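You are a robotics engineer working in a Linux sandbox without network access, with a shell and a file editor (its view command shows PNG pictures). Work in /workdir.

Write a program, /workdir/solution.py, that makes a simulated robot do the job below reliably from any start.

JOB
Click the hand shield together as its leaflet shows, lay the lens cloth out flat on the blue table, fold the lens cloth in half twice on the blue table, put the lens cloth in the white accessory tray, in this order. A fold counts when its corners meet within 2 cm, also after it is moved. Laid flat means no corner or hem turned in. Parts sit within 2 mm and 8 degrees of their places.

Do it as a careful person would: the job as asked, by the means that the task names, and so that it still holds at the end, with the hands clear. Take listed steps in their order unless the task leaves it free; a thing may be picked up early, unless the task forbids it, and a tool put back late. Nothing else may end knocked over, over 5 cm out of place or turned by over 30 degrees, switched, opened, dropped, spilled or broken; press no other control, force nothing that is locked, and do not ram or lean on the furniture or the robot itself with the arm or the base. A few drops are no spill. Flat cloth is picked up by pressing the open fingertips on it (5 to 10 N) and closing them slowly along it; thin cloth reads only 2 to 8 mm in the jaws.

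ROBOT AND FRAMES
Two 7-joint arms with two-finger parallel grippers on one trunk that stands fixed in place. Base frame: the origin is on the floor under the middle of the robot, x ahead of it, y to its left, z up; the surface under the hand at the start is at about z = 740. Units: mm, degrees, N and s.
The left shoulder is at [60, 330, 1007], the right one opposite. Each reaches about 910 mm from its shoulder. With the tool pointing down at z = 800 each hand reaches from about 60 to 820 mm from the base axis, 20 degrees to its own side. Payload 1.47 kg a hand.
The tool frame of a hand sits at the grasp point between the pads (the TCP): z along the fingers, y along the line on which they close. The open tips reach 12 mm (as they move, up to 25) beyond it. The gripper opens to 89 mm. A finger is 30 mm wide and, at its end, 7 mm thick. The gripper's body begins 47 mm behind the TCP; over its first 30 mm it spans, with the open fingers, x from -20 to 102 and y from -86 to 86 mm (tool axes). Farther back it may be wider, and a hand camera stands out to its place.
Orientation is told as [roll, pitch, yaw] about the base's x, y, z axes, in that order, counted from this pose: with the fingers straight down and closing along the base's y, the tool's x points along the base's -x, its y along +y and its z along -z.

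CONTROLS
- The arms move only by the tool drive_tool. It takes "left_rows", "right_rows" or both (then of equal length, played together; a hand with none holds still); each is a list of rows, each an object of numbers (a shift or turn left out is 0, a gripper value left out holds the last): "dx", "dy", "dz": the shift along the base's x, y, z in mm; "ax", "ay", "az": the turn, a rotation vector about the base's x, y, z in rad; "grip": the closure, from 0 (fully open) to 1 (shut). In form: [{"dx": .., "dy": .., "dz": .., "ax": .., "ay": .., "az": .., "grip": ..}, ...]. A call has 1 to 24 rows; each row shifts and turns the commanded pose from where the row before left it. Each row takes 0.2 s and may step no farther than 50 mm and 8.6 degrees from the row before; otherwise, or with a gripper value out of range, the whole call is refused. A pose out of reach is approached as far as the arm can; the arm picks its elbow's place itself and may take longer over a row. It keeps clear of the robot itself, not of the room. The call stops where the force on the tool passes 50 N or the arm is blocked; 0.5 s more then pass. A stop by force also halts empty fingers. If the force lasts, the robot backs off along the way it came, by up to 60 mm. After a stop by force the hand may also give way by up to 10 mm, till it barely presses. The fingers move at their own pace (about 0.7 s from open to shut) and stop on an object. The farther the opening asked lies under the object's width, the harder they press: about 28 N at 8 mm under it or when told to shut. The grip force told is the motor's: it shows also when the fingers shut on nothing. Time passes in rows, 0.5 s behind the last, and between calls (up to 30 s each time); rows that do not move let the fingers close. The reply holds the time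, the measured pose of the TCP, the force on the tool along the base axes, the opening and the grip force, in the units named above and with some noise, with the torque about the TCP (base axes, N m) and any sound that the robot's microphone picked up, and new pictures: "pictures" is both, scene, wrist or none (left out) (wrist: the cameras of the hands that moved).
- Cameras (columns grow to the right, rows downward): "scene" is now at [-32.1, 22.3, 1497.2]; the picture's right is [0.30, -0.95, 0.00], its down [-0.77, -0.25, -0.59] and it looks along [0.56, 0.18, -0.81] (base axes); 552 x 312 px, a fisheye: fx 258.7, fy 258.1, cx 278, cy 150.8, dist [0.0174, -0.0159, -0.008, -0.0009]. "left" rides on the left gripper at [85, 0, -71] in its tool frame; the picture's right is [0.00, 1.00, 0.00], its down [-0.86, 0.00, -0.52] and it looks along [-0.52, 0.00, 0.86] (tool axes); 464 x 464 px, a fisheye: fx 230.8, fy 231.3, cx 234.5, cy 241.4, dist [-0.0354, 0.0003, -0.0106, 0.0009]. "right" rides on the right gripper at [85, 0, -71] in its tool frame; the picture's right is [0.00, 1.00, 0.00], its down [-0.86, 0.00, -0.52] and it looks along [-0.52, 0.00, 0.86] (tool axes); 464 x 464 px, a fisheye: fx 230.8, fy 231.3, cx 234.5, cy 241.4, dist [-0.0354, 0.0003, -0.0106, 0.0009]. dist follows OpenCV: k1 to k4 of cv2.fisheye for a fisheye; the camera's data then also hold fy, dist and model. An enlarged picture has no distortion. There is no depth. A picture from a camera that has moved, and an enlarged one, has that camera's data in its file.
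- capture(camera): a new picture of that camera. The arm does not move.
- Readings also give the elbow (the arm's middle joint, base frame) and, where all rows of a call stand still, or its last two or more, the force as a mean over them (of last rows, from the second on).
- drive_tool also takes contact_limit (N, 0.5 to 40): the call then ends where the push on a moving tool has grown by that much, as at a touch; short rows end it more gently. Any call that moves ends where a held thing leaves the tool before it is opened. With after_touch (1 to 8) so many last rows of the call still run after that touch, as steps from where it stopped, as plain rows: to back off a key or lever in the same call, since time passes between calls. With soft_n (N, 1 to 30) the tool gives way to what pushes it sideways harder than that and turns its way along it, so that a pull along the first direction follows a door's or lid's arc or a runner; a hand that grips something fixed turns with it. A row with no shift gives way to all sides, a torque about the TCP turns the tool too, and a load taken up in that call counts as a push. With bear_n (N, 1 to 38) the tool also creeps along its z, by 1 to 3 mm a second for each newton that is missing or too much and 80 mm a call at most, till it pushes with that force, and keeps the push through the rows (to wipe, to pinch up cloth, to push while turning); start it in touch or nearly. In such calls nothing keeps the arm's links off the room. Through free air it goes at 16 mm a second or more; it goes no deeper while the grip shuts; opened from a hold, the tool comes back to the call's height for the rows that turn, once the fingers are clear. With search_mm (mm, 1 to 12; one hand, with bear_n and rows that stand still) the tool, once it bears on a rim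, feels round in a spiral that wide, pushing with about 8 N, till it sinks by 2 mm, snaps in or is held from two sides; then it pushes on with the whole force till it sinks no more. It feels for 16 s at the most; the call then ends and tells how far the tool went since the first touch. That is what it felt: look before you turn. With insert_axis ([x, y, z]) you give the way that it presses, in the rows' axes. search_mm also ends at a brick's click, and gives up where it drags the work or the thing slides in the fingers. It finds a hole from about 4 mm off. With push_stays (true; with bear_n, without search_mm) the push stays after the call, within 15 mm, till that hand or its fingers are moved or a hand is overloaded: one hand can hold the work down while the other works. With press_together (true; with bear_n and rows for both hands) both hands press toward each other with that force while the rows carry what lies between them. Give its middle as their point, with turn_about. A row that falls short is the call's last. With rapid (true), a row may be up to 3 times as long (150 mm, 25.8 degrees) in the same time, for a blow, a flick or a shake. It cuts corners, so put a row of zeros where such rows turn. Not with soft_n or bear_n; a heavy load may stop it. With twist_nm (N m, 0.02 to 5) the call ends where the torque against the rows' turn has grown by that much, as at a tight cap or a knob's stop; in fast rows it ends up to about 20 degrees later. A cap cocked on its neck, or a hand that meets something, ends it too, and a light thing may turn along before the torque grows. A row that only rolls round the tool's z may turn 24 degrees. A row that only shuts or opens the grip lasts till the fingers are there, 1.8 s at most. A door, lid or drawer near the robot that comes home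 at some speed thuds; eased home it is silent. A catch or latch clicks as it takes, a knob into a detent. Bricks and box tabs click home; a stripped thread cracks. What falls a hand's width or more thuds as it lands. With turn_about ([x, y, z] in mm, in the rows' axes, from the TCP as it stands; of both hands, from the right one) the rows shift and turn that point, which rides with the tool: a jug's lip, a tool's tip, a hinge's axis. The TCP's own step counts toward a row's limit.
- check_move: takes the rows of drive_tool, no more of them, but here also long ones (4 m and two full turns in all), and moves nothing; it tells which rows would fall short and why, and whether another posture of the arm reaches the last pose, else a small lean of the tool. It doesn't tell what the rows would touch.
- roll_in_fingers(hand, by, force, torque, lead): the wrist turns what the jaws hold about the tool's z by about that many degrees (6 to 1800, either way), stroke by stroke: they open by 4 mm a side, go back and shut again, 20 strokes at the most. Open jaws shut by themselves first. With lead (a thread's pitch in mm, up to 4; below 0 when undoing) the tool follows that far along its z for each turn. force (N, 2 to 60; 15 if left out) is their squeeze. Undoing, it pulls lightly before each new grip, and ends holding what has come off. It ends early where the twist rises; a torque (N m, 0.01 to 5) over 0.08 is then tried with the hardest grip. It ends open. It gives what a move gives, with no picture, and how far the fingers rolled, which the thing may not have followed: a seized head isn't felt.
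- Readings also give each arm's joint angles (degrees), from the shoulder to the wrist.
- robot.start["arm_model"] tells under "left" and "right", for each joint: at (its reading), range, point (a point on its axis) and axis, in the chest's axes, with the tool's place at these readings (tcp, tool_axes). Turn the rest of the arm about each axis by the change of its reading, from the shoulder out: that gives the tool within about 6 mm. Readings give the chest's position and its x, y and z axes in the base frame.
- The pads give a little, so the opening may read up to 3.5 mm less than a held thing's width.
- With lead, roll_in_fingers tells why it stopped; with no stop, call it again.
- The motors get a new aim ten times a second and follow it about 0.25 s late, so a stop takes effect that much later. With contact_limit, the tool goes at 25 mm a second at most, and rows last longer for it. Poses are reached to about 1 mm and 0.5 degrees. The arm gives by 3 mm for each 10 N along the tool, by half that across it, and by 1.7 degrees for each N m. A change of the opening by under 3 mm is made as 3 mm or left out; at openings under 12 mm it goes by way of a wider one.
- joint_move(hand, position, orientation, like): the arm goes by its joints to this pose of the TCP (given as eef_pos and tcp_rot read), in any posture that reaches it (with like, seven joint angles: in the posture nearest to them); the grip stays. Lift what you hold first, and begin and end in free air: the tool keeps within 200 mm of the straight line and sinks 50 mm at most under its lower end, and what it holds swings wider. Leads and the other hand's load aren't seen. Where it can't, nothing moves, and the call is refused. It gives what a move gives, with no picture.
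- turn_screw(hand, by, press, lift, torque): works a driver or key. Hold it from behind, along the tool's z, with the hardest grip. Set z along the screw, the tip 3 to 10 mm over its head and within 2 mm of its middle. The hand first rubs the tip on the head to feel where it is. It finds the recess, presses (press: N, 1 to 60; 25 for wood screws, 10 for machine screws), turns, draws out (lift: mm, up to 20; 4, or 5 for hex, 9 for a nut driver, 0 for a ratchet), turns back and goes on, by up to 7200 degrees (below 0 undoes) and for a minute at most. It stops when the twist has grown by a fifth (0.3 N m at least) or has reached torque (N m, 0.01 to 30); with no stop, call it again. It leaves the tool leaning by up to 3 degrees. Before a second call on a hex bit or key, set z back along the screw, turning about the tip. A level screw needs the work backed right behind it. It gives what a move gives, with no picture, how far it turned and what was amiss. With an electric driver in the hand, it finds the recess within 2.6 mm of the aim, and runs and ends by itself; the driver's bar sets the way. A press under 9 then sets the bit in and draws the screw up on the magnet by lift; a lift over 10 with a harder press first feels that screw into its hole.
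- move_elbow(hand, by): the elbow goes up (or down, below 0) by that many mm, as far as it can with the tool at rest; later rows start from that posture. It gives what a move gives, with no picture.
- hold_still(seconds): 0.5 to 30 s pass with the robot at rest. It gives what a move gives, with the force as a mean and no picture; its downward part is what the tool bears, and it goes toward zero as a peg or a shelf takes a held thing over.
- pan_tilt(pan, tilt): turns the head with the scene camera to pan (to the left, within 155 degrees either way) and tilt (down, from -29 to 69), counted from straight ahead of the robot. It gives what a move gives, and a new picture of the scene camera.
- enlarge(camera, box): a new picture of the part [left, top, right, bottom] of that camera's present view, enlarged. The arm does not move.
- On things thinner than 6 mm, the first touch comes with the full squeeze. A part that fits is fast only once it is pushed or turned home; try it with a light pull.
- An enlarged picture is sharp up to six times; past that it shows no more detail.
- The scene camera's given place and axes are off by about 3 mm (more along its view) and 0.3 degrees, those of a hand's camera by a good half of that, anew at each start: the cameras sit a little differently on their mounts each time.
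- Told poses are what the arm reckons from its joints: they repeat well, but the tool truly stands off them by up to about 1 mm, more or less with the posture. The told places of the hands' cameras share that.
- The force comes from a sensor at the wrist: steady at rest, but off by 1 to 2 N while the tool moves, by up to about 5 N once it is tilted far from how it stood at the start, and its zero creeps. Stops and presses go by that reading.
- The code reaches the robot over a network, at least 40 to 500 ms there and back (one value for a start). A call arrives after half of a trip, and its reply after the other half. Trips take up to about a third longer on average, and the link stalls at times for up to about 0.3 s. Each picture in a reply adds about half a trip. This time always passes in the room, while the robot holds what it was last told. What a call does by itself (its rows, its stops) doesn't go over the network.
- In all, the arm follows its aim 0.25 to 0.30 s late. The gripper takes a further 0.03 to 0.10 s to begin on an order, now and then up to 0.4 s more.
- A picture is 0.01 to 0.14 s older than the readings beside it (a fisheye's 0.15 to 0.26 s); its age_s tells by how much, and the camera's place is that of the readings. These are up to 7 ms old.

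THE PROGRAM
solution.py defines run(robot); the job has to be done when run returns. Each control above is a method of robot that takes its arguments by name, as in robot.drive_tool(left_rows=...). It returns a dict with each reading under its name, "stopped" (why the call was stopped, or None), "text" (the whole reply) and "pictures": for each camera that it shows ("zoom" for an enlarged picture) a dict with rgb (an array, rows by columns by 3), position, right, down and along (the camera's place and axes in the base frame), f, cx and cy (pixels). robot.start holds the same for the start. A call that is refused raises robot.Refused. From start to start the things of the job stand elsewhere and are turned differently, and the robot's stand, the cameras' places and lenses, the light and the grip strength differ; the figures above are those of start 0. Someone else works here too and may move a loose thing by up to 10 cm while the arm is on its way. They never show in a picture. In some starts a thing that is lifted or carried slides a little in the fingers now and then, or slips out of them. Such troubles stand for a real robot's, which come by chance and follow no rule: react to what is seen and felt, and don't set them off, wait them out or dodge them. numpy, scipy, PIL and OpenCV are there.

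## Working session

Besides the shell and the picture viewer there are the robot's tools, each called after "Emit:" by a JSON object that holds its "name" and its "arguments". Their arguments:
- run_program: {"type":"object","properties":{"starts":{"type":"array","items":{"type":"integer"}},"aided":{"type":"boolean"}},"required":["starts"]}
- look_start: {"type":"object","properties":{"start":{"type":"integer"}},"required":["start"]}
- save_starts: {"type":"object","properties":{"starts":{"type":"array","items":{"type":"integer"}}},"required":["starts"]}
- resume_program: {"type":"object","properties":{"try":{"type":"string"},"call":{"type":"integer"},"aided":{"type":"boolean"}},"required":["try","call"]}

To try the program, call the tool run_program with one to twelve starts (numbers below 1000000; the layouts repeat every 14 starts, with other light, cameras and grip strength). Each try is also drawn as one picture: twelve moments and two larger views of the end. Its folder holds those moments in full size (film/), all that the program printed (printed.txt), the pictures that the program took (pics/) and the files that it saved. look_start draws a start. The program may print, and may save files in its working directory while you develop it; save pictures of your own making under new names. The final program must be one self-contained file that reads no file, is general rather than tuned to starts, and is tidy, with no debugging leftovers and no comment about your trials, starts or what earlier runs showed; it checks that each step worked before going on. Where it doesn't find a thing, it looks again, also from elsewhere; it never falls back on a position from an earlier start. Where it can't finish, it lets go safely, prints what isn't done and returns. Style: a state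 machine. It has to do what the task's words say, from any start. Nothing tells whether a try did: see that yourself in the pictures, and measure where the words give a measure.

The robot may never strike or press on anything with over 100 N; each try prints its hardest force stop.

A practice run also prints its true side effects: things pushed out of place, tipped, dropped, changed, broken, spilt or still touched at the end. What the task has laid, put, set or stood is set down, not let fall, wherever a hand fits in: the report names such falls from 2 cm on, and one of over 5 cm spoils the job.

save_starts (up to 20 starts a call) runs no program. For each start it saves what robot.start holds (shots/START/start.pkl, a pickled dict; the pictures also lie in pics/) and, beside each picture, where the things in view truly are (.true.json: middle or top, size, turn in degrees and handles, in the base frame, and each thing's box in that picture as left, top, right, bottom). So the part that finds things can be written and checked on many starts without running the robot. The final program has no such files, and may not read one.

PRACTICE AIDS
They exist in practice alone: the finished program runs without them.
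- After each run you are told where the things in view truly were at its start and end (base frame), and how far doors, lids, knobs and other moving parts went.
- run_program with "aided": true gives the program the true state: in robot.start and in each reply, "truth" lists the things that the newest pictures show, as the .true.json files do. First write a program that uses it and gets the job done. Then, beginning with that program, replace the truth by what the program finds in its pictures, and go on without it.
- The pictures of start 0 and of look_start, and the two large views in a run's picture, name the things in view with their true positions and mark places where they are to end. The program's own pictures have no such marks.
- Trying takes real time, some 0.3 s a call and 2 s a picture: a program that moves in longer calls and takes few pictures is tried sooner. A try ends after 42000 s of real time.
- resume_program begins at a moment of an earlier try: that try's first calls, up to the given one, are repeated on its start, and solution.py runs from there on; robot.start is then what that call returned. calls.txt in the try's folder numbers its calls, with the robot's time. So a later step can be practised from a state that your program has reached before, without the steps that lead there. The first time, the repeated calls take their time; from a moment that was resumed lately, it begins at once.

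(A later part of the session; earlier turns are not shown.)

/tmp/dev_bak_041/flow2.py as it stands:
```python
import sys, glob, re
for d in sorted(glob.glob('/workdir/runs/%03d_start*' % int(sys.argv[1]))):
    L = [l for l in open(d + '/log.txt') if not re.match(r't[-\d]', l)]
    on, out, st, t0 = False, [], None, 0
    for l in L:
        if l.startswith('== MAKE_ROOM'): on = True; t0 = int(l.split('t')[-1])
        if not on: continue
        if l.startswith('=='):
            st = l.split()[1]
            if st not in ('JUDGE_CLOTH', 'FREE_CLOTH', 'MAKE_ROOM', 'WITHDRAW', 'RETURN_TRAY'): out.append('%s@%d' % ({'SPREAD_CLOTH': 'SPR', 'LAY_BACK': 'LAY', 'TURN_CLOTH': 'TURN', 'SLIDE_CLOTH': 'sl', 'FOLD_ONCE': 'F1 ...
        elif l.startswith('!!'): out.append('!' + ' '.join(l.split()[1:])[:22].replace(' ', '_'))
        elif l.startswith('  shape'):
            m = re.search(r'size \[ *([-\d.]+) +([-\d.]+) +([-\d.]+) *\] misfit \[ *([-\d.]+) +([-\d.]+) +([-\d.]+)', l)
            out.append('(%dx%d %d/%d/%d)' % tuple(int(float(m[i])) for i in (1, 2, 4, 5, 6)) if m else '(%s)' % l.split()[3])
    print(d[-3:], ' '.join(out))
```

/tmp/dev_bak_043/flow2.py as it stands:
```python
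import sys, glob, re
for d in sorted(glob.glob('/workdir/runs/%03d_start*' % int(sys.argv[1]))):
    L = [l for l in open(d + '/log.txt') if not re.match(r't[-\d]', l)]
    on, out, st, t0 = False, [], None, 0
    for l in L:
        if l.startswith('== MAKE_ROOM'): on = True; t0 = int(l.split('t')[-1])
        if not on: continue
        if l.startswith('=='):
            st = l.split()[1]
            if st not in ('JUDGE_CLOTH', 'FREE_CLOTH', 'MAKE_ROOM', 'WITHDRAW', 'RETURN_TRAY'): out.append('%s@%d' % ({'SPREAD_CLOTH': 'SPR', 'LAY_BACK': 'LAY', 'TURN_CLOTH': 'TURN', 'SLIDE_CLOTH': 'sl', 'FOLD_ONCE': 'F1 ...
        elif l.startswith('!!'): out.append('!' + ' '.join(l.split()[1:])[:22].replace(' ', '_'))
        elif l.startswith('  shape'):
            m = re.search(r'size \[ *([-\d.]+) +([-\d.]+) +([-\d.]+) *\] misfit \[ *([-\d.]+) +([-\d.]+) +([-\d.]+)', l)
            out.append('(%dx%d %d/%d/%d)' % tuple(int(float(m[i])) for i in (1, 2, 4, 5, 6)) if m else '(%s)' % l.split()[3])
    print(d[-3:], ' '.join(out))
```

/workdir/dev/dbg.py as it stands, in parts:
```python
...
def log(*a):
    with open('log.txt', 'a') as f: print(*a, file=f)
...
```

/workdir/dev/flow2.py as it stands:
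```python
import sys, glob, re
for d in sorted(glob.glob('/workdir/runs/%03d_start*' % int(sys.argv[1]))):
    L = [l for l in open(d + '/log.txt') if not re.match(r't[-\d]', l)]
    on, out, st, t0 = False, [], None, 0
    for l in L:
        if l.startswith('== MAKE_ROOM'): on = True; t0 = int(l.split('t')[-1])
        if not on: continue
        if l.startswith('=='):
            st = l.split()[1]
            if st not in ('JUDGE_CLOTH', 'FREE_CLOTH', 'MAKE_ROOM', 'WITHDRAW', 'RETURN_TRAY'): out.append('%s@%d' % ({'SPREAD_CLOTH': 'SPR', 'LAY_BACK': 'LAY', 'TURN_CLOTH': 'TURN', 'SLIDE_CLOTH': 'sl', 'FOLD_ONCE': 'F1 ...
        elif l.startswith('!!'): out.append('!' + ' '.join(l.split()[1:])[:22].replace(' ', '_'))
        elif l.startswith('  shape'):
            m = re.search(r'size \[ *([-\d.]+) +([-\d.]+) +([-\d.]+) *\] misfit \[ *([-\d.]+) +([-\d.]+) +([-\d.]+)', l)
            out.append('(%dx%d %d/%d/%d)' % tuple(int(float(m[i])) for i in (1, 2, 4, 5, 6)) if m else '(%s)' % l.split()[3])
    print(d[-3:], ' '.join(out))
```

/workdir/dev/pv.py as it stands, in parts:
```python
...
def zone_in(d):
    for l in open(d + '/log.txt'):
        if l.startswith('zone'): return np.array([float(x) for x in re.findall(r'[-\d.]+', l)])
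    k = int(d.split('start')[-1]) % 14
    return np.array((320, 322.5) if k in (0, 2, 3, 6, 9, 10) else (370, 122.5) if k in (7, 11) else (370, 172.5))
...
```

```bash
cd /workdir && sed -i "s/'STOW_CLOTH': 'STOW'}/'STOW_CLOTH': 'STOW', 'REFOLD': 'RE'}/" dev/flow2.py && python3 dev/flow2.py 44 | sed 's/F2@.*F1@/F2.. F1@/; s/the_cloth_is_still_dou/dbl/g; s/no_corner_trails_withi/nocorner/g; s/more_than_one_corner_t/more/g' | cut -c1-800
```

```text
148 (90x216 28/16/24) SPR@21 (0.41) (257x293 10/3/7) sl@125 (256x291 11/5/10) LAY@133 (207x293 7/3/5) sl@183 (297x291 4/2/3) F1@196 (298x148 10/3/3) F2.. F1@558 (298x148 12/2/4) F2@597 (222x149 19/15/14) RE@637 (287x147 11/8/11) (225x149 16/10/11) RE@713 (285x149 12/8/8) (245x151 10/8/8) RE@789 (269x157 18/10/12) !no_strip_after_refold (269x157 18/10/13)
149 (93x201 33/27/26) SPR@26 (0.24) !dbl (0.24) SPR@115 !nocorner (172x152 49/36/26) SPR@162 (0.25) !dbl (0.26) SPR@244 (123x217 30/35/31) !dbl (106x240 26/27/37) SPR@334 (0.26) !dbl (0.28) SPR@423 (0.25) !dbl (0.27) SPR@510 !more (216x114 45/35/40) SPR@583 !nocorner (195x109 45/30/47) SPR@635 (0.42) (0.49) SPR@757 !the_fingers_have_not_c (0.48)
150 (114x181 20/11/17) SPR@23 !nocorner (185x117 28/16/31) SPR@63 !the_fingers_have_not_c (185x117 28/17/31) SPR@81 (0.35) (0.38) SPR@170 !nocorner (0.37) SPR@212 (0.39) (256x257 23/13/12) sl@313 (256x257 24/15/12) LAY@321 (208x261 11/5/8) sl@359 (299x259 8/2/6) TURN@368 (290x283 12/12/14) sl@413 (289x292 12/7/5) LAY@421 (209x291 9/2/3) sl@460 (298x291 13/5/4) LAY@470 (209x290 14/6/4) sl@518 (298x290 13/5/4) TURN@527 (281x259 11/4/15) LAY@582 (220x262 9/4/22) sl@622 (294x259 17/4/25) SPR@631 (0.53) (231x244 16/18/12) sl@737 (230x245 22/20/14) LAY@748 (209x263 9/7/8) sl@782 (296x257 10/4/16) TURN@792 (251x261 8/3/26) LAY@841 (190x267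 8/5/28) sl@876 (264x263 16/4/25) TURN@886
151 (154x115 47/38/25) SPR@26 (157x275 32/15/14) !dbl (154x276 32/14/15) SPR@113 (0.31) !dbl (0.32) SPR@190 (0.39) (266x292 5/3/3) LAY@308 !stopped_in_row_8_(left (153x130 53/45/26) SPR@347 !nocorner (201x104 29/16/27) SPR@387 (186x229 71/57/29) (236x293 17/6/4) sl@507 (238x291 19/7/4) LAY@518 (209x292 8/3/6) sl@581 (296x290 6/4/5) F1@598 (298x149 6/3/4) F2@639 (257x147 8/5/9) RE@681 (292x145 14/10/6) (245x156 8/8/10) RE@771 (290x161 16/11/15) (148x169 12/7/10) STOW@876
152 (113x174 45/44/33) SPR@22 (0.35) (284x248 29/18/32) sl@118 (290x251 26/14/24) LAY@128 (205x284 13/3/4) sl@181 (295x289 4/3/5) F1@195 (298x147 4/2/3) F2.. F1@721 (298x145 10/3/3) F2@764 (266x148 15/5/6) RE@801 (289x144 12/8/9) (150x151 9/2/11) (151x151 9/2/5) STOW@913
153 (0.16) SPR@25 (93x246 24/23/27) !dbl (96x259 33/28/33) SPR@99 (0.39) (245x238 11/7/15) LAY@220 (210x239 6/2/13) sl@260 (299x235 6/4/9) TURN@271 (273x291 24/23/21) sl@332 (290x294 20/8/6) LAY@343 (261x138 40/23/15) SPR@383 !nocorner (191x152 53/36/23) SPR@417 (199x198 71/57/38) (243x271 16/9/7) sl@527 (247x267 19/11/8) LAY@537 (216x286 10/9/10) sl@579 (296x287 15/4/5) LAY@590 (209x282 10/7/10) sl@641 (296x286 17/12/6) TURN@653 (266x283 5/4/13) sl@699 (272x289 9/4/16) LAY@709 (199x287 10/7/7) sl@752 (278x286 26/12/8) LAY@763 (195x287 12/7/7) sl@810 (274x285 27/9/6) TURN@821 (264x258 7/5/22) sl@885
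154 (110x183 27/31/36) SPR@20 (0.30) (119x210 46/35/56) SPR@117 (89x220 37/25/45) !dbl (88x262 29/20/37) SPR@182 (162x212 65/49/61) (141x224 62/45/49) SPR@282 !more (221x128 50/40/42) SPR@344 !more (137x247 51/42/56) SPR@408 !more (236x125 55/43/44) SPR@468 (168x232 69/54/48) (0.51) SPR@560 !nocorner (0.30) SPR@599 (0.36) (249x283 32/8/8) LAY@700 (207x290 7/6/16) sl@753 (296x291 10/6/5) F1@766 (300x147 8/3/4) F2@807 (153x151 4/2/3) (152x152 4/2/4) STOW@878
155 (114x190 20/21/26) SPR@22 (0.25) !dbl (0.25) SPR@88 (0.33) (0.40) SPR@175 (0.26) !dbl (0.27) SPR@240 (179x231 70/56/39) (247x288 9/7/8) sl@343 (249x285 14/10/6) LAY@351 (210x291 6/3/4) sl@390 (295x290 6/3/3) F1@401 (297x148 6/2/5) F2.. F1@831 (295x148 5/4/10) !the_halves_do_not_lie_ (294x148 4/3/11)
156 (100x200 40/32/30) SPR@20 (103x212 20/26/21) !dbl (0.25) SPR@92 (0.26) !dbl (0.27) SPR@160 (110x246 30/25/30) !dbl (128x276 50/35/29) SPR@229 !more (156x133 37/28/36) SPR@285 (0.38) (257x289 14/5/8) sl@381 (259x292 17/8/11) LAY@389 (207x293 7/2/3) sl@428 (295x291 5/2/4) F1@439 (299x147 5/2/4) F2@477 (256x145 10/7/10) RE@510 (292x144 13/5/3) (266x148 17/8/13) RE@587 (284x156 15/9/9) (235x164 35/20/21) RE@671 (274x176 35/28/34) !no_strip_after_refold (274x176 35/28/33) SPR@713 (0.34) (190x289 19/8/11) sl@809 (204x288 27/15/16) LAY@818 (216x288 22/4/6) sl@857 (295x287 33/6/5) TURN@866
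157 (0.27) SPR@22 (154x250 65/49/55) (275x165 77/63/48) SPR@140 (152x255 70/54/33) (234x253 16/9/40) sl@240 (236x252 14/7/42) LAY@250 (224x275 17/14/22) sl@294 (291x287 16/6/7) sl@305 (289x293 16/8/7) LAY@313 (216x291 8/4/5) sl@363 (295x289 13/3/5) TURN@373 (287x266 13/11/15) sl@416 (287x288 16/12/9) LAY@425 (209x288 17/3/3) sl@466 (295x288 19/5/5) LAY@476 (201x285 21/15/4) sl@521 (292x285 29/15/6) TURN@532 (259x289 14/9/18) sl@577 (270x286 13/8/10) SPR@586 !more (0.35) SPR@646 !nocorner (202x165 67/48/27) SPR@691 (147x236 57/44/42) (238x242 18/13/18) LAY@793 (190x254 14/14/8) sl@844 (295x260 17/3/5) TURN@855
158 (91x187 30/27/19) SPR@21 !more (273x99 33/18/19) SPR@88 !the_fingers_have_not_c (275x100 32/17/21) SPR@105 (0.41) (263x265 15/7/8) LAY@193 (203x292 13/8/4) sl@247 (297x291 8/6/5) F1@260 (300x147 5/3/8) F2.. F1@662 (296x146 6/2/7) F2@700 (268x145 8/6/5) RE@730 (291x163 21/12/9) (252x149 28/22/15) RE@809 (284x164 12/7/12) (147x185 24/10/12) !no_packet
159 (0.19) SPR@27 (0.34) !the_fingers_have_not_c !stopped_in_row_4_(righ !stopped_in_row_5_(righ !stopped_in_row_5_(righ !stopped_in_row_5_(righ !stopped_in_row_4_(left (133x237 70/61/29) SPR@160 (0.25) !dbl (0.28) SPR@242 !nocorner (146x125 16/10/22) SPR@288 !nocorner (99x206 26/16/29) SPR@345 !more (239x192 63/46/21) SPR@415 (169x273 76/58/52) (269x180 79/60/47) SPR@537 (0.46) (253x290 15/3/8) sl@668 (254x290 16/4/6) LAY@679 (199x292 11/6/5) sl@724 (296x289 6/5/5) F1@740 (296x147 5/3/3) F2@782 (262x148 13/10/9) RE@826 (286x143 11/10/11) (149x149 10/6/7) (147x150 10/4/6) STOW@973
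```

```bash
cd /workdir && grep -h '  even' runs/044_*/log.txt | awk 'NR%12==0' | head -40; grep -v '^t[0-9]' runs/044_start159/log.txt | grep -n -B14 -A6 'have not caught the corner' | cut -c1-200
```

```text
  even l -9/9N -16/7N 3/8N
  even r 32/5N -16/6N -15/8N
  even l -29/7N -7/7N -4/7N
  even r 21/7N 23/8N 6/8N
  even r -13/6N -7/8N 7/8N l 1/10N -1/9N -3/9N
  even l 0/6N
  even r -2/8N -5/8N -1/8N l 19/8N 23/6N -12/7N
  even r -23/8N 2/9N 0/9N l -21/10N -12/8N -12/8N
  even l 11/10N 18/8N -5/7N
  even l 28/6N 13/7N 18/7N
  even l 2/9N
  even l 20/11N -2/8N
  even l -2/9N
  even r -27/10N 5/10N -0/10N l -3/8N 0/8N -3/8N
  even l -32/9N -24/8N 2/8N
  even r 20/7N -11/8N -14/8N l -10/10N -17/8N -4/8N
  even r -7/8N 1/9N
  even r -2/6N -1/8N -2/8N l 16/9N 3/9N 0/9N
  even r -2/5N
  even r 2/8N 1/8N 5/8N l 6/9N 4/8N 6/8N
  even r 4/8N 4/8N 4/9N l -3/8N -5/8N -5/8N
  even r -1/7N
  even l 21/4N 7/6N -1/7N
33-  pic 009_survey cloth [[249,0,20],[156,106,1],[406,177,1],[378,155,1]] top 52 open 0.32 pairs 142 35 | 259 202 all 259
34-  shape t112 area 0.34
35-  pic 010_take_corners cloth [[253,-14,103],[193,23,1],[406,179,1],[387,148,1]] top 138 open 0.25 pairs 123 36 | 264 233 all 266
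36-  even l -28/0N -30/-0N -29/-0N
37-  shut 1.8s l=0.0/16
38-  pinch 41 l[237  46]=0.0/16
39-  pic 011_take_corners cloth [[262,-19,120],[201,13,1],[407,178,1],[389,144,1]] top 155 open 0.24 pairs 137 38 | 263 238 all 272
40-  even l -87/1N -86/2N -49/2N
41-  shut 1.7s l=0.0/21
42-  pinch 48 l[257  43]=0.0/21
43-  pic 012_take_corners cloth [[267,-25,111],[200,13,3],[407,178,1],[389,144,1]] top 146 open 0.25 pairs 132 38 | 264 235 all 270
44-  even l -32/6N -38/6N -42/6N
45-  shut 1.8s l=0.0/21
46-  pinch 56 l[263  47]=0.0/21
47:!! the fingers have not caught the corner
48-== FREE_CLOTH t152
49-!! stopped in row 4 (right hand): the arm was blocked (hand on the other arm); the commanded pose is now the measured one
50-== FREE_CLOTH t154
51-!! stopped in row 5 (right hand): the arm was blocked (hand on the other arm); the commanded pose is now the measured one
52-== FREE_CLOTH t160
53-!! stopped in row 5 (right hand): the arm was blocked (hand on the other arm); the commanded pose is now the measured one
```

```bash
cd /workdir && python3 dev/pv.py 4 150 1 44:148:22@raw 44:152:21@raw 44:156:44@raw 44:158:65@raw 44:148:50@raw 44:154:76@raw 44:158:29@raw 44:156:56@raw 44:151:50@raw 44:152:62@raw 44:155:42@raw 44:159:61@raw
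```

```text
(no output)
```

View /workdir/pics/m.png

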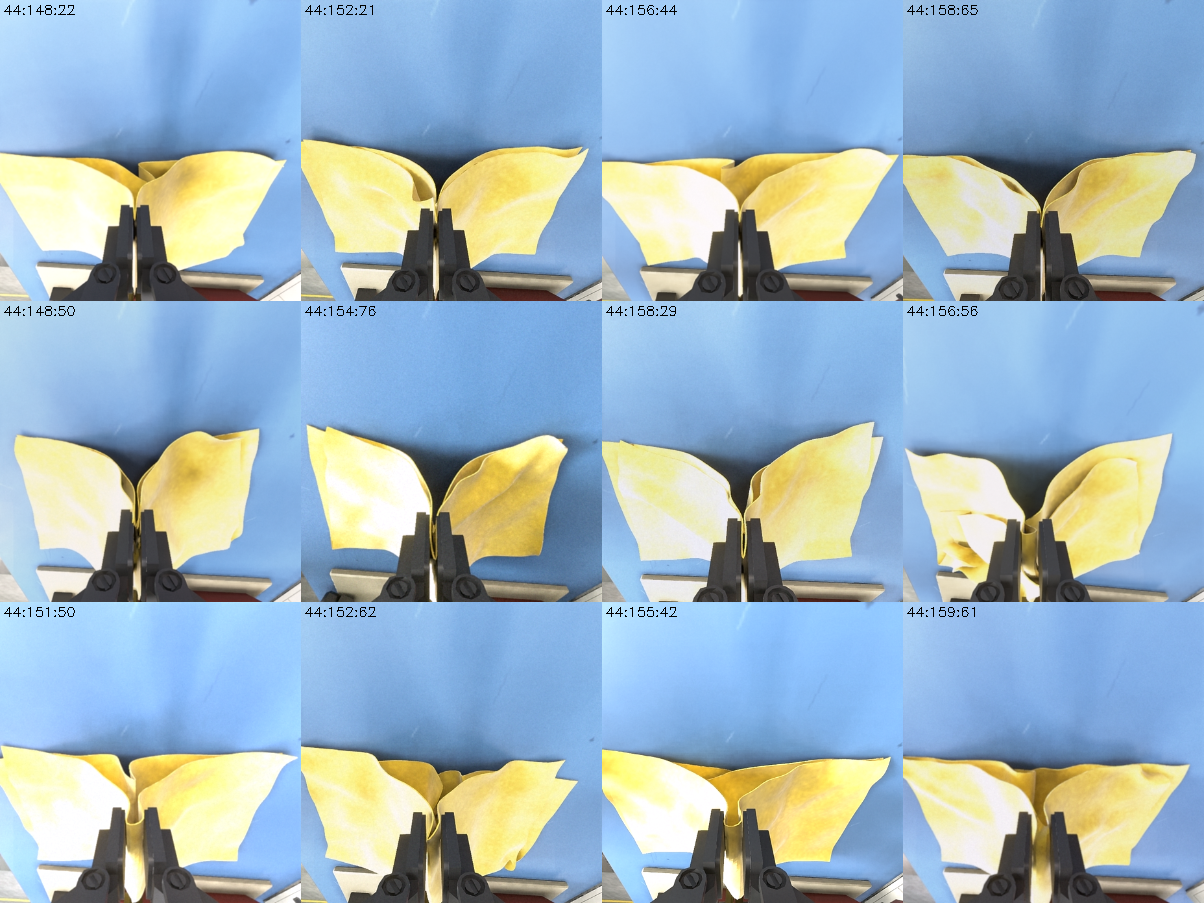

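```bash
cd /workdir && python3 dev/pv.py 5 120 1 44:152:33@raw 44:158:77@raw 44:148:56@raw 44:158:35@raw 44:158:71@raw 44:148:28@raw 44:151:62@raw 44:152:27@raw 44:156:50@raw 44:159:67@raw 44:148:62@raw 44:151:56@raw 44:152:68@raw 44:155:48@raw; for s in 148 154 158 156; do grep -B12 "K lifted.*V30" runs/044_start$s/log.txt | grep -E '^t|even|shut' | head -12 | sed 's/ J\[[^]]*\]//g' | cut -c1-250; echo; done | head -60
```

```text
t620.4 l [521.8,352.5,760.9] [-0.1,-11.6,-83.8] F[-1.3,-0.9,7.5] T[0.15,-0.09,0.02] w75.5/2.9 r [536.3,228.4,768.3] [0.0,47.5,-83.5] F[-1.2,-1.4,8.4] T[0.13,0.01,0.02] w40.3/1.2  
t621.8 r [535.8,228.1,768.5] [0.1,47.5,-83.5] F[0.0,-0.2,6.9] T[0.17,0.0,0.01] w40.0/0.0  
  even r -12/8N 0/9N -3/8N l -11/9N 3/7N 4/7N
t623.8 l [523.1,353.7,768.2] [0.4,-11.9,-83.8] F[0.9,-0.3,6.9] T[0.14,-0.14,0.0] w35.9/0.9 r [536.3,228.5,768.4] [0.0,47.5,-83.5] F[-1.2,-1.8,8.3] T[0.2,-0.01,-0.01] w40.3/1.0  
t624.7 l [520.8,352.7,768.5] [0.1,-11.7,-83.7] F[0.0,0.0,1.9] T[0.07,-0.11,0.02] w35.9/0.0  
t630.5 l [520.4,352.0,768.9] [-0.1,-12.0,-83.9] F[0.2,-1.1,2.9] T[0.04,-0.09,0.02] w4.1/7.4 r [536.2,229.2,768.8] [-0.2,47.5,-83.7] F[0.8,0.6,7.5] T[0.18,-0.03,0.01] w4.8/6.7  
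  shut 5.8s r=4.8/7 l=4.1/7
t632.0 l [519.9,352.4,779.2] [-0.2,-11.9,-83.8] F[-0.8,-1.5,-0.3] T[0.08,-0.13,0.03] w4.1/7.7 r [534.2,227.1,772.6] [-0.9,47.1,-84.2] F[0.0,0.8,-0.8] T[0.14,0.02,0.02] w1.5/28.0  
t634.0 l [520.0,352.5,823.6] [-0.2,-12.0,-83.8] F[-0.6,-2.1,-0.3] T[0.1,-0.11,0.02] w4.1/7.0 r [535.4,226.3,817.5] [-0.9,47.2,-84.2] F[-0.1,1.5,-0.7] T[0.12,0.02,0.02] w1.5/28.2  
t635.1 r [535.3,226.7,817.4] [-0.9,47.1,-84.2] F[-0.3,1.6,-0.8] T[0.1,0.0,0.0] w1.5/27.7  
t636.0  

t829.1 l [469.1,505.6,760.9] [-0.6,-11.6,-82.5] F[-0.2,0.1,7.9] T[-0.02,0.0,-0.01] w75.2/2.1 r [485.3,379.6,767.9] [0.5,48.7,-91.6] F[-1.7,-1.7,8.3] T[0.13,-0.03,-0.06] w40.8/1.2  
t830.5  
  even r 1/8N -3/9N -1/8N l -27/8N 6/7N 6/8N
t832.7 l [468.8,506.5,768.0] [-0.5,-11.8,-82.6] F[0.8,1.2,7.5] T[-0.04,0.14,-0.03] w36.0/0.9 r [485.4,379.8,768.0] [0.5,48.6,-91.6] F[-1.7,-1.6,7.5] T[0.13,-0.04,-0.07] w40.8/0.9  
t833.8 l [468.0,504.8,768.7] [-1.0,-11.8,-82.6] F[0.7,0.7,0.6] T[-0.1,0.1,-0.02] w35.5/0.0  
t839.6 l [467.8,506.3,771.1] [-1.0,-11.7,-82.6] F[-1.2,0.1,6.8] T[-0.11,0.14,-0.01] w6.0/9.8 r [485.9,379.8,768.4] [0.7,48.7,-91.4] F[-0.8,-0.5,7.5] T[0.14,-0.1,-0.08] w2.8/8.8  
  shut 5.8s r=2.8/9 l=6.0/10
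t841.1 l [467.9,504.8,779.9] [-1.0,-11.7,-82.5] F[0.2,0.0,0.1] T[-0.1,0.01,-0.01] w3.5/28.4 r [483.2,378.9,771.4] [0.2,48.1,-91.5] F[-0.8,0.7,-0.7] T[0.08,-0.09,-0.09] w2.8/8.4  
t842.4 l [467.4,505.2,825.0] [-1.0,-11.7,-82.6] F[0.2,0.0,-0.1] T[-0.14,0.01,0.0] w3.5/28.0 r [482.7,378.6,816.8] [0.2,48.1,-91.6] F[-0.6,1.0,-0.6] T[0.08,-0.06,-0.06] w2.8/8.5  
t843.4 l [467.7,504.9,825.0] [-1.0,-11.7,-82.5] F[0.3,0.2,0.1] T[-0.12,0.03,-0.01] w3.5/27.8 r [483.3,378.6,816.9] [0.2,48.1,-91.5] F[-0.7,0.8,-0.7] T[0.07,-0.07,-0.08] w2.8/8.4  
t844.4  

t322.5 l [517.1,353.4,761.3] [0.0,-12.0,-84.0] F[-1.2,-0.2,7.8] T[0.03,-0.1,0.01] w74.8/2.3  
t323.9 l [516.2,353.1,761.6] [0.5,-12.0,-84.1] F[-1.0,-0.7,8.1] T[-0.01,0.16,0.04] w74.8/2.4  
  even r 3/6N -4/8N -4/8N l -13/8N 22/7N -13/8N
t326.0 l [516.6,353.8,768.6] [0.6,-11.8,-84.0] F[0.1,0.2,7.6] T[0.1,0.1,-0.01] w35.6/0.9 r [529.3,230.7,767.5] [0.2,47.4,-84.0] F[-0.8,-0.3,7.2] T[0.06,0.04,0.0] w40.4/0.9  
t326.8 l [515.1,353.3,769.2] [0.4,-12.0,-83.9] F[-0.4,0.3,0.4] T[-0.01,-0.07,0.01] w35.2/0.1  
t328.7 l [514.8,353.4,769.2] [0.4,-11.9,-84.0] F[-0.2,-0.1,0.4] T[0.01,-0.03,0.0] w2.8/28.4 r [528.8,231.5,768.2] [0.5,47.6,-83.7] F[-1.4,0.5,8.0] T[0.1,0.01,-0.02] w2.4/28.0  
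  shut 1.9s r=2.4/28 l=2.8/28
t329.7 l [514.6,353.3,780.5] [0.4,-11.9,-84.0] F[-0.4,-0.5,0.4] T[0.03,-0.06,0.01] w2.8/28.0 r [527.7,229.1,772.0] [-0.1,46.9,-84.1] F[-0.2,0.2,-0.2] T[0.05,-0.01,-0.01] w2.4/28.5  
t330.9 l [514.7,353.3,825.9] [0.4,-11.9,-84.0] F[-0.6,-0.5,0.2] T[0.07,-0.09,0.02] w2.8/28.3 r [527.3,229.1,817.2] [-0.1,46.9,-84.1] F[0.1,0.4,0.2] T[-0.03,0.02,0.03] w2.4/27.9  
t332.0 l [515.0,353.8,826.2] [0.4,-11.9,-84.0] F[-0.5,-0.6,0.3] T[0.06,-0.07,0.02] w2.8/27.8 r [527.6,229.2,817.6] [0.0,47.0,-84.1] F[-0.4,0.6,-0.2] T[0.02,-0.04,-0.03] w2.4/28.2  
t332.9  
t875.4 l [491.5,366.2,760.3] [-0.4,-11.8,-77.6] F[-2.7,-1.4,8.1] T[0.04,-0.11,0.07] w75.6/2.4 r [523.9,228.5,768.3] [-0.1,47.4,-77.9] F[-0.5,-1.0,7.9] T[0.06,0.01,0.04] w40.8/0.9  

t652.1 l [448.7,502.5,760.4] [-0.7,-11.7,-79.8] F[-1.8,-1.3,7.8] T[0.06,0.14,0.08] w74.8/2.7 r [470.1,376.3,768.2] [0.5,48.7,-83.1] F[-0.9,-1.9,6.0] T[0.07,0.01,-0.01] w40.0/0.5  
t653.5 l [449.8,502.3,760.4] [-0.9,-11.6,-79.8] F[-0.9,-2.6,8.9] T[0.12,-0.02,0.06] w75.2/3.0 r [470.3,376.5,768.2] [0.6,48.8,-83.1] F[-0.7,-2.0,7.8] T[0.11,0.05,0.02] w40.0/0.5  
  even r 7/6N 0/8N l -23/8N -3/9N
t655.5 l [449.5,504.2,767.6] [-1.3,-11.4,-79.9] F[-1.7,1.0,7.0] T[0.06,0.12,0.01] w33.2/1.3  
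t656.3 l [448.0,502.1,768.3] [-1.2,-11.8,-79.9] F[-0.3,-0.3,-0.1] T[0.04,-0.04,0.03] w32.8/0.1  
t662.0 l [448.0,501.7,768.5] [-1.2,-11.7,-80.0] F[-0.5,-1.0,2.4] T[0.07,-0.04,0.03] w10.3/25.7 r [470.9,377.8,768.6] [1.3,48.9,-82.8] F[-0.1,0.2,8.3] T[0.13,0.02,0.02] w2.9/7.5  
  shut 5.7s r=2.9/8 l=10.3/26
t663.0 l [447.7,501.3,779.3] [-1.2,-11.8,-79.9] F[0.4,-2.6,-1.1] T[-0.02,-0.03,0.03] w10.3/26.0 r [468.9,376.7,772.0] [0.7,48.3,-82.9] F[-0.4,2.0,1.1] T[0.12,0.05,0.03] w2.4/5.8  
t664.2 l [448.1,501.5,824.5] [-1.2,-11.8,-80.0] F[-0.2,-3.1,-1.3] T[-0.04,-0.13,0.05] w10.3/25.5 r [468.7,376.0,815.5] [0.7,48.3,-83.0] F[-0.8,2.3,0.5] T[0.14,0.02,0.0] w2.4/5.9  
t665.2 l [448.2,500.9,824.5] [-1.1,-11.8,-80.0] F[0.0,-2.7,-1.0] T[-0.03,-0.09,0.05] w10.3/25.8 r [469.2,375.8,816.2] [0.7,48.3,-83.0] F[-0.5,1.9,0.5] T[0.12,0.03,0.01] w2.4/5.5  
t666.2  
```

View /workdir/pics/m.png

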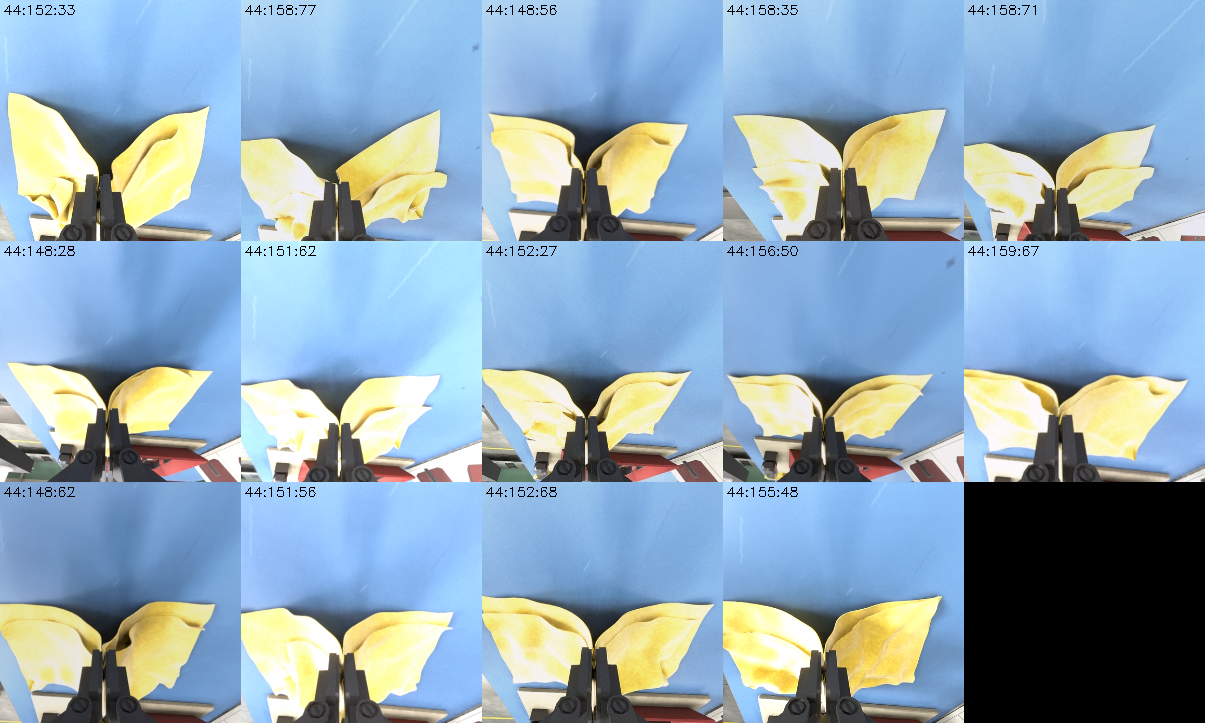

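```bash
cd /workdir && cat > dev/v52.py <<'EOF'
import json,glob,sys,re,numpy as np
sys.path.insert(0,'/workdir/dev')
from pv import zone_in
for f in sorted(glob.glob('runs/%03d_*/fold.jsonl'%int(sys.argv[1]))):
    R=[json.loads(l) for l in open(f)]; o=zone_in(f[:-11])
    for p,r in zip(R,R[1:]):
        if r['tag']!='lifted' or p['tag']!='strip': continue
        k0=np.array(p['k']); k=np.array(r['k']); tip=np.array(r['tip'])[:2]-o
        c=np.array(p['rect']); f_=(c[3]-c[0])/np.linalg.norm(c[3]-c[0])
        a0=(k0[:,:2]-tip)@f_; a=(k[:,:2]-tip)@f_
        print(f[9:17],r['how'],r['w'],'before',a0.round(),'after',a.round(),'asym T %.0f L %.0f'%(a[0]+a[1],a[2]+a[3]),'moved',(a-a0).round(), 'z',k[:,2].round())
EOF
python3 dev/v52.py 44; echo; for r in 041 042 043 044; do python3 - $r <<'EOF'
import sys,glob,re,numpy as np
W=[];T=[]
for f in glob.glob('/workdir/runs/%s_*/log.txt'%sys.argv[1]):
    for l in open(f):
        if l.startswith('  pinch 41'): W+=[float(x) for x in re.findall(r'=([\d.]+)/',l)]
        if l.startswith('  shut'): T.append(float(l.split()[1][:-1]))
if W: print(sys.argv[1],len(W),np.histogram(W,[0,1.2,2,2.65,3.5,5,8,30])[0]/len(W),'shut',np.mean(T))
EOF
done; python3 dev/flow2.py 41 | sed 's/the_cloth_is_still_dou/dbl/g; s/no_corner_trails_withi/nocorner/g; s/more_than_one_corner_t/more/g' | cut -c1-700
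```

```text
start148 V0 [1.5, 1.9] before [-147.  147. -149.  146.] after [-112.  106. -115.  121.] asym T -6 L 5 moved [ 34. -40.  33. -25.] z [ 1. 18.  1.  1.]
start148 V30 [1.5, 4.1] before [-148.  141. -145.  152.] after [-85.  69. -86.  85.] asym T -16 L -1 moved [ 62. -72.  59. -67.] z [ 4. 15.  1.  1.]
start151 V62 [2.7, 10.6] before [-142.  150. -148.  145.] after [ -98.  114. -117.  110.] asym T 15 L -6 moved [ 44. -36.  31. -35.] z [ 2. 11.  1.  1.]
start152 V0 [2.0, 3.2] before [-143.  149. -148.  146.] after [ -92.  106. -104.  107.] asym T 14 L 3 moved [ 51. -43.  44. -39.] z [7. 9. 1. 1.]
start152 V62 [2.3, 8.7] before [-148.  141. -145.  150.] after [-103.   99. -106.  119.] asym T -4 L 13 moved [ 45. -42.  39. -31.] z [1. 1. 1. 1.]
start154 V30 [2.8, 3.5] before [-144.  140. -151.  142.] after [-72.  83. -86.  87.] asym T 11 L 1 moved [ 72. -57.  65. -54.] z [ 3. 16.  1.  6.]
start155 V62 [1.9, 11.2] before [-143.  152. -147.  146.] after [-101.  119. -112.  114.] asym T 18 L 2 moved [ 42. -33.  35. -32.] z [1. 1. 1. 1.]
start156 V0 [3.3, 2.0] before [-142.  145. -149.  145.] after [-108.  106. -120.  123.] asym T -2 L 3 moved [ 34. -40.  29. -22.] z [ 6. 18.  1.  1.]
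start158 V30 [2.4, 2.8] before [-145.  149. -153.  144.] after [ -83.   86. -101.   96.] asym T 3 L -5 moved [ 62. -63.  52. -49.] z [1. 2. 1. 1.]
start158 V0 [1.6, 2.4] before [-147.  146. -146.  146.] after [-112.  109. -112.  110.] asym T -4 L -2 moved [ 35. -38.  34. -35.] z [4. 8. 3. 1.]
start159 V62 [2.0, 10.5] before [-148.  131. -149.  148.] after [-112.   92. -114.  115.] asym T -20 L 0 moved [ 36. -38.  35. -33.] z [2. 3. 1. 1.]

041 139 [0.0647482  0.34532374 0.43165468 0.07913669 0.05035971 0.
 0.02877698] shut 3.6782178217821784
044 211 [0.08056872 0.29383886 0.4028436  0.16113744 0.03317536 0.00947867
 0.01895735] shut 4.696296296296296
136 (114x198 28/19/30) SPR@20 (148x258 70/56/41) (295x257 11/7/22) LAY@120 (223x236 11/9/5) sl@161 (299x239 9/6/13) TURN@172 !stopped_in_row_4_(left (162x221 50/42/26) SPR@204 !nocorner (214x192 78/61/24) SPR@251 (0.47) (0.34) SPR@356 (0.48) (0.38)
137 
138 (114x174 47/45/32) SPR@24 (101x252 48/34/45) !dbl (102x259 51/37/39) SPR@99 (0.40) (259x231 11/11/41) sl@190 (263x230 10/9/38) LAY@200 (208x237 15/10/18) sl@235 (290x270 23/15/11) sl@246 (285x289 24/14/10) sl@255 (284x291 22/10/10) LAY@265 !stopped_in_row_2_(righ (132x112 15/8/18) SPR@305 !nocorner (0.37) SPR@346 (196x254 52/32/27) (239x245 15/8/22) sl@447 (238x241 17/8/20) LAY@457 (197x289 12/6/12) sl@498 (295x287 4/6/8) LAY@510
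139 (0.16) SPR@29 !nocorner (214x164 41/22/23) SPR@72 (226x245 67/57/34) (241x251 14/8/14) LAY@176 (179x252 9/6/10) sl@232 (295x247 4/4/10) TURN@244 (233x262 28/19/31) LAY@290 (216x292 27/20/11) sl@330 (293x292 30/18/7) TURN@341 (272x266 6/7/17) sl@389 (282x267 6/3/18) LAY@399 (206x264 12/4/25) sl@442 (295x261 14/4/26) TURN@455 (284x288 5/5/5) sl@515 (288x293 8/6/4)
140 (115x182 37/38/38) SPR@20 (0.30) !dbl (0.30) SPR@90 !the_fingers_have_not_c (0.28) SPR@103 (0.33) (255x264 7/3/7) sl@204 (251x265 6/4/4) LAY@212 (208x264 6/3/4) sl@251 (295x261 6/2/8) TURN@263 (293x287 21/14/11) sl@316 (289x294 12/3/9) LAY@324 (208x292 5/3/6) sl@364 (279x289 20/8/6) LAY@373 (208x291 7/5/7) sl@410 (279x290 18/8/7) TURN@420 (291x263 4/6/11) sl@467 (287x267 3/7/7) LAY@476 (214x265 8/3/6) sl@508 (295x264 6/3/10) sl@517
141 (115x191 20/21/25) SPR@22 (143x209 28/22/38) !dbl (137x223 40/30/47) SPR@84 (177x223 61/42/39) (237x260 20/12/24) sl@179 (236x262 17/12/19) LAY@189 (207x277 15/8/22) sl@224 (295x270 10/7/17) TURN@235 (266x273 13/8/22) sl@273 (273x290 12/8/17) LAY@282 (210x265 7/4/21) sl@317 (294x271 14/11/16) TURN@329 (256x283 9/8/19) LAY@371 (204x289 7/9/11) sl@405 (283x285 24/14/10) LAY@417 (206x263 17/13/17) sl@460 (279x270 43/27/18) SPR@471 !more (210x172 54/39/48) SPR@536 (0.40) (295x262 44/25/4) sl@619 (295x260 44/24/4) LAY@629 (202x278 26/13/11) sl@666 (298x284 30/19/9) LAY@676 (207x291 17/9/7) sl@721 (298x292 11/6/6) TURN@731
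142 !the_tray_is_not_in_sig !the_tray_is_not_in_sig !the_tray_is_not_in_sig
143 (0.28) SPR@19 !more (213x122 45/33/46) SPR@67 (186x236 37/22/36) (246x222 14/8/29) LAY@159 (220x291 32/12/5) sl@198 (296x291 36/9/4) TURN@210 (263x286 14/11/25) sl@266 (273x287 18/9/15) LAY@274 (217x291 32/8/9) sl@308 (295x290 38/12/6) TURN@318 (282x281 26/13/15) sl@370 (282x290 30/16/16) sl@378 (288x292 15/11/10) LAY@386 (210x165 30/17/26) SPR@421 !nocorner (174x164 58/43/25)
144 (92x190 25/23/19) SPR@24 !more (234x112 40/32/27) SPR@87 (206x250 48/57/44) (256x292 8/3/3) sl@188 (257x291 10/5/4) LAY@197 (211x290 6/3/5) sl@230 (298x290 5/3/3) F1@245 (298x148 9/2/9) F2@283 (150x153 13/4/2) STOW@338 !the_fingers_have_not_c (155x161 15/9/8) SPR@357 !nocorner (262x133 45/28/39) SPR@395 !the_fingers_have_not_c (254x134 47/30/38) SPR@412 (147x252 66/50/46) (284x248 15/10/22) LAY@506 (214x277 16/8/8) sl@546 (296x268 17/6/7) TURN@557 (259x264 11/7/29) sl@594 (267x261 10/6/25) LAY@604 (179x262 5/7/14) sl@640 (268x260 5/7/12) TURN@651 (257x252 11/12/20) sl@698
145 (0.19) SPR@26 (185x240 78/65/45) (264x287 12/6/5) sl@134 (262x290 11/7/4) LAY@144 (210x291 14/6/12) sl@185 (297x289 8/4/5) F1@200 (300x148 3/3/6) F2@235 (0.34) !the_quarters_do_not_li (0.34) SPR@282 !nocorner (216x116 33/22/35) SPR@326 !more (229x162 68/53/38) SPR@384 (0.37) (265x261 9/6/16) LAY@478 (213x263 11/6/12) sl@525 (298x261 6/4/15) TURN@536 (281x286 8/10/11) sl@591 (289x293 17/15/6) LAY@600 (220x291 4/2/6) sl@638 (297x290 7/4/7) F1@650 (295x148 13/2/3) F2@685 (174x167 31/21/30) !the_quarters_do_not_li
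146 (80x175 25/27/22) SPR@18 !nocorner (232x95 26/15/21) SPR@56 (213x260 93/73/42) (252x292 10/2/3) sl@154 (252x291 11/4/4) LAY@162 (213x290 5/3/4) sl@194 (296x289 8/3/5) F1@204 (296x146 5/2/8) F2@238 (163x183 29/23/38) !the_quarters_do_not_li (162x184 31/24/38) SPR@284 (138x269 11/7/28) (263x222 35/19/12) LAY@379 (219x221 7/4/7) sl@416 (294x220 4/2/7) TURN@427 (268x289 8/4/24) sl@464 (273x292 8/6/20) LAY@472 (202x288 6/3/7) sl@504 (296x290 8/4/7) F1@515 (302x146 7/5/7) F2@550 (153x151 8/3/6) STOW@597
147 (0.17) SPR@28 (0.39) (266x248 20/9/6) LAY@134 (210x248 7/3/6) sl@177 (297x248 3/2/4) TURN@189 (290x289 16/7/9) LAY@241 (225x290 7/3/6) sl@275 (296x288 8/5/6) F1@289 (296x147 3/3/4) F2@331 (151x154 10/2/2) STOW@389 !stopped_in_row_16_(lef (154x151 9/5/6) SPR@416 (0.28) !dbl (0.28) SPR@489 !more (228x149 35/24/21)
```

```bash
cd /workdir && for s in 150 153 157; do echo start$s; grep -v '^t[0-9]' runs/044_start$s/log.txt | grep -E '^==|survey|shape' | grep -v -E 'JUDGE|FREE' | awk '/^== /{st=$2; next} /survey/{p=$0; next} /rect/{ if (st!="SPREAD_CLOTH" && st!="MAKE_ROOM" && st!="LAY_BACK") print st, p, $0}' | sed 's/  pic//; s/_survey cloth//; s/pairs.*  shape//; s/area [0-9.]* //' | cut -c1-230; done
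```

```text
start150
SLIDE_CLOTH  030 [[202,241,30],[255,49,3],[21,43,7],[41,264,3]] top 30 open 0.74  t332 rect [[22,38],[22,295],[277,295],[278,38]] size [256. 257.   0.] misfit [24. 15. 12.]
SLIDE_CLOTH  034 [[309,265,7],[308,39,3],[19,40,1],[22,265,6]] top 13 open 0.87  t379 rect [[16,38],[19,298],[318,293],[315,34]] size [299. 259.  -1.] misfit [8. 2. 6.]
TURN_CLOTH  037 [[29,286,1],[311,292,1],[324,27,1],[49,2,5]] top 29 open 0.92  t424 rect [[40,2],[23,285],[312,302],[330,20]] size [290. 283.   4.] misfit [12. 12. 14.]
SLIDE_CLOTH  038 [[27,317,1],[309,306,1],[322,38,1],[31,28,3]] top 17 open 0.95  t432 rect [[24,25],[26,317],[316,315],[313,23]] size [289. 292.  -0.] misfit [12.  7.  5.]
SLIDE_CLOTH  042 [[16,328,3],[297,323,1],[310,35,1],[15,40,6]] top 13 open 0.97  t481 rect [[16,36],[18,327],[316,326],[315,35]] size [298. 291.  -0.] misfit [13.  5.  4.]
SLIDE_CLOTH  046 [[10,320,1],[294,321,1],[308,32,1],[17,33,8]] top 12 open 0.98  t538 rect [[18,29],[12,319],[310,326],[316,35]] size [298. 290.   1.] misfit [13.  5.  4.]
TURN_CLOTH  050 [[40,38,1],[28,264,1],[316,290,1],[314,16,1]] top 20 open 0.84  t593 rect [[38,14],[21,272],[302,290],[318,32]] size [281. 259.   4.] misfit [11.  4. 15.]
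SLIDE_CLOTH  054 [[24,58,1],[24,286,5],[314,301,1],[291,22,16]] top 23 open 0.87  t642 rect [[29,33],[23,292],[317,299],[323,39]] size [294. 259.   1.] misfit [17.  4. 25.]
SLIDE_CLOTH  066 [[47,44,1],[27,267,2],[213,279,12],[158,59,32]] top 32 open 0.62  t759 rect [[25,30],[21,275],[251,280],[255,34]] size [230. 245.   1.] misfit [22. 20. 14.]
SLIDE_CLOTH  070 [[15,64,1],[18,296,5],[310,302,1],[279,32,20]] top 20 open 0.88  t803 rect [[19,42],[21,299],[317,296],[314,39]] size [296. 257.  -1.] misfit [10.  4. 16.]
TURN_CLOTH  073 [[297,14,1],[85,41,9],[50,270,1],[317,274,3]] top 33 open 0.75  t852 rect [[77,14],[52,274],[302,298],[327,39]] size [251. 261.   6.] misfit [ 8.  3. 26.]
SLIDE_CLOTH  077 [[268,26,1],[59,62,1],[43,295,1],[319,280,6]] top 26 open 0.79  t897 rect [[52,36],[49,299],[313,302],[316,39]] size [264. 263.   1.] misfit [16.  4. 25.]
start153
SLIDE_CLOTH  023 [[310,31,2],[317,241,7],[35,231,14],[16,41,1]] top 19 open 0.80  t285 rect [[18,37],[18,272],[317,272],[317,37]] size [299. 235.  -0.] misfit [6. 4. 9.]
TURN_CLOTH  027 [[321,289,2],[29,258,2],[95,-17,16],[319,12,1]] top 38 open 0.85  t346 rect [[61,-30],[28,259],[299,290],[332,1]] size [273. 291.   6.] misfit [24. 23. 21.]
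SLIDE_CLOTH  028 [[317,325,3],[24,324,2],[55,39,4],[319,37,2]] top 16 open 0.96  t357 rect [[27,29],[22,324],[312,329],[317,34]] size [290. 294.   1.] misfit [20.  8.  6.]
SLIDE_CLOTH  041 [[218,279,5],[251,58,47],[48,48,8],[34,308,7]] top 47 open 0.73  t551 rect [[26,35],[26,302],[273,302],[273,35]] size [247. 267.   0.] misfit [19. 11.  8.]
SLIDE_CLOTH  045 [[311,321,1],[306,31,10],[28,60,7],[17,323,5]] top 13 open 0.96  t604 rect [[14,38],[21,325],[317,317],[310,31]] size [296. 287.  -1.] misfit [15.  4.  5.]
SLIDE_CLOTH  049 [[312,320,1],[294,27,5],[22,51,2],[17,316,1]] top 16 open 0.94  t667 rect [[19,32],[19,318],[315,318],[315,32]] size [296. 286.  -0.] misfit [17. 12.  6.]
TURN_CLOTH  052 [[40,296,1],[315,282,1],[282,14,4],[51,4,1]] top 25 open 0.85  t713 rect [[46,7],[34,290],[300,302],[312,19]] size [266. 283.   2.] misfit [ 5.  4. 13.]
SLIDE_CLOTH  053 [[28,324,1],[315,283,2],[285,18,1],[26,28,1]] top 20 open 0.90  t723 rect [[17,32],[28,321],[299,311],[289,23]] size [272. 289.  -2.] misfit [ 9.  4. 16.]
SLIDE_CLOTH  057 [[35,322,1],[253,298,1],[298,28,2],[40,31,1]] top 21 open 0.90  t777 rect [[42,29],[35,316],[313,323],[320,37]] size [278. 286.   1.] misfit [26. 12.  8.]
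SLIDE_CLOTH  061 [[38,321,1],[255,295,1],[280,33,1],[43,33,2]] top 20 open 0.88  t835 rect [[44,34],[42,319],[316,321],[318,36]] size [274. 285.   0.] misfit [27.  9.  6.]
TURN_CLOTH  065 [[39,4,1],[35,223,1],[314,256,11],[283,13,1]] top 28 open 0.75  t899 rect [[43,-4],[30,253],[293,267],[306,9]] size [264. 258.   3.] misfit [ 7.  5. 22.]
start157
SLIDE_CLOTH  023 [[241,3,1],[196,267,19],[25,293,1],[38,59,9]] top 25 open 0.69  t264 rect [[28,36],[21,288],[257,294],[264,42]] size [236. 252.   1.] misfit [14.  7. 42.]
SLIDE_CLOTH  027 [[323,31,1],[307,305,1],[15,302,7],[50,31,20]] top 20 open 0.94  t319 rect [[35,11],[17,297],[308,315],[325,28]] size [291. 287.   3.] misfit [16.  6.  7.]
SLIDE_CLOTH  028 [[310,34,1],[312,311,1],[19,325,6],[41,50,20]] top 20 open 0.95  t327 rect [[24,30],[24,322],[313,323],[314,30]] size [289. 293.   0.] misfit [16.  8.  7.]
SLIDE_CLOTH  032 [[308,33,4],[309,324,1],[17,326,8],[33,55,19]] top 19 open 0.97  t387 rect [[19,36],[20,324],[315,323],[314,34]] size [295. 289.  -0.] misfit [13.  3.  5.]
TURN_CLOTH  035 [[315,280,12],[31,279,1],[38,3,9],[289,24,15]] top 25 open 0.86  t430 rect [[33,9],[22,275],[308,287],[320,21]] size [287. 266.   2.] misfit [13. 11. 15.]
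SLIDE_CLOTH  036 [[321,293,9],[31,303,1],[31,8,7],[290,30,19]] top 20 open 0.93  t439 rect [[28,14],[27,302],[314,302],[314,14]] size [287. 288.   0.] misfit [16. 12.  9.]
SLIDE_CLOTH  040 [[303,322,5],[11,313,1],[19,29,7],[289,51,20]] top 20 open 0.96  t490 rect [[21,27],[14,315],[308,323],[316,34]] size [295. 288.   1.] misfit [19.  5.  5.]
SLIDE_CLOTH  044 [[263,298,1],[24,324,1],[17,40,6],[286,51,20]] top 20 open 0.94  t546 rect [[21,36],[25,321],[317,316],[312,31]] size [292. 285.  -1.] misfit [29. 15.  6.]
TURN_CLOTH  047 [[39,291,3],[51,3,1],[292,10,2],[304,272,19]] top 37 open 0.83  t591 rect [[54,0],[32,288],[290,308],[312,20]] size [259. 289.   4.] misfit [14.  9. 18.]
SLIDE_CLOTH  048 [[28,327,2],[25,33,1],[291,20,13],[288,281,20]] top 28 open 0.89  t600 rect [[19,37],[26,322],[296,316],[289,30]] size [270. 286.  -1.] misfit [13.  8. 10.]
SLIDE_CLOTH  073 [[289,27,1],[15,33,4],[22,269,2],[286,286,12]] top 15 open 0.86  t869 rect [[13,33],[23,293],[317,283],[308,23]] size [295. 260.  -2.] misfit [17.  3.  5.]
```

```bash
cd /workdir && python3 dev/pv.py 4 185 1.2 44:150:34 44:150:38 44:150:42 44:150:46 44:150:50 44:153:28 44:153:45 44:153:49 44:153:53 44:153:57 44:157:28 44:157:32 44:157:36 44:157:40 44:157:44 44:157:48
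```

```text
(no output)
```

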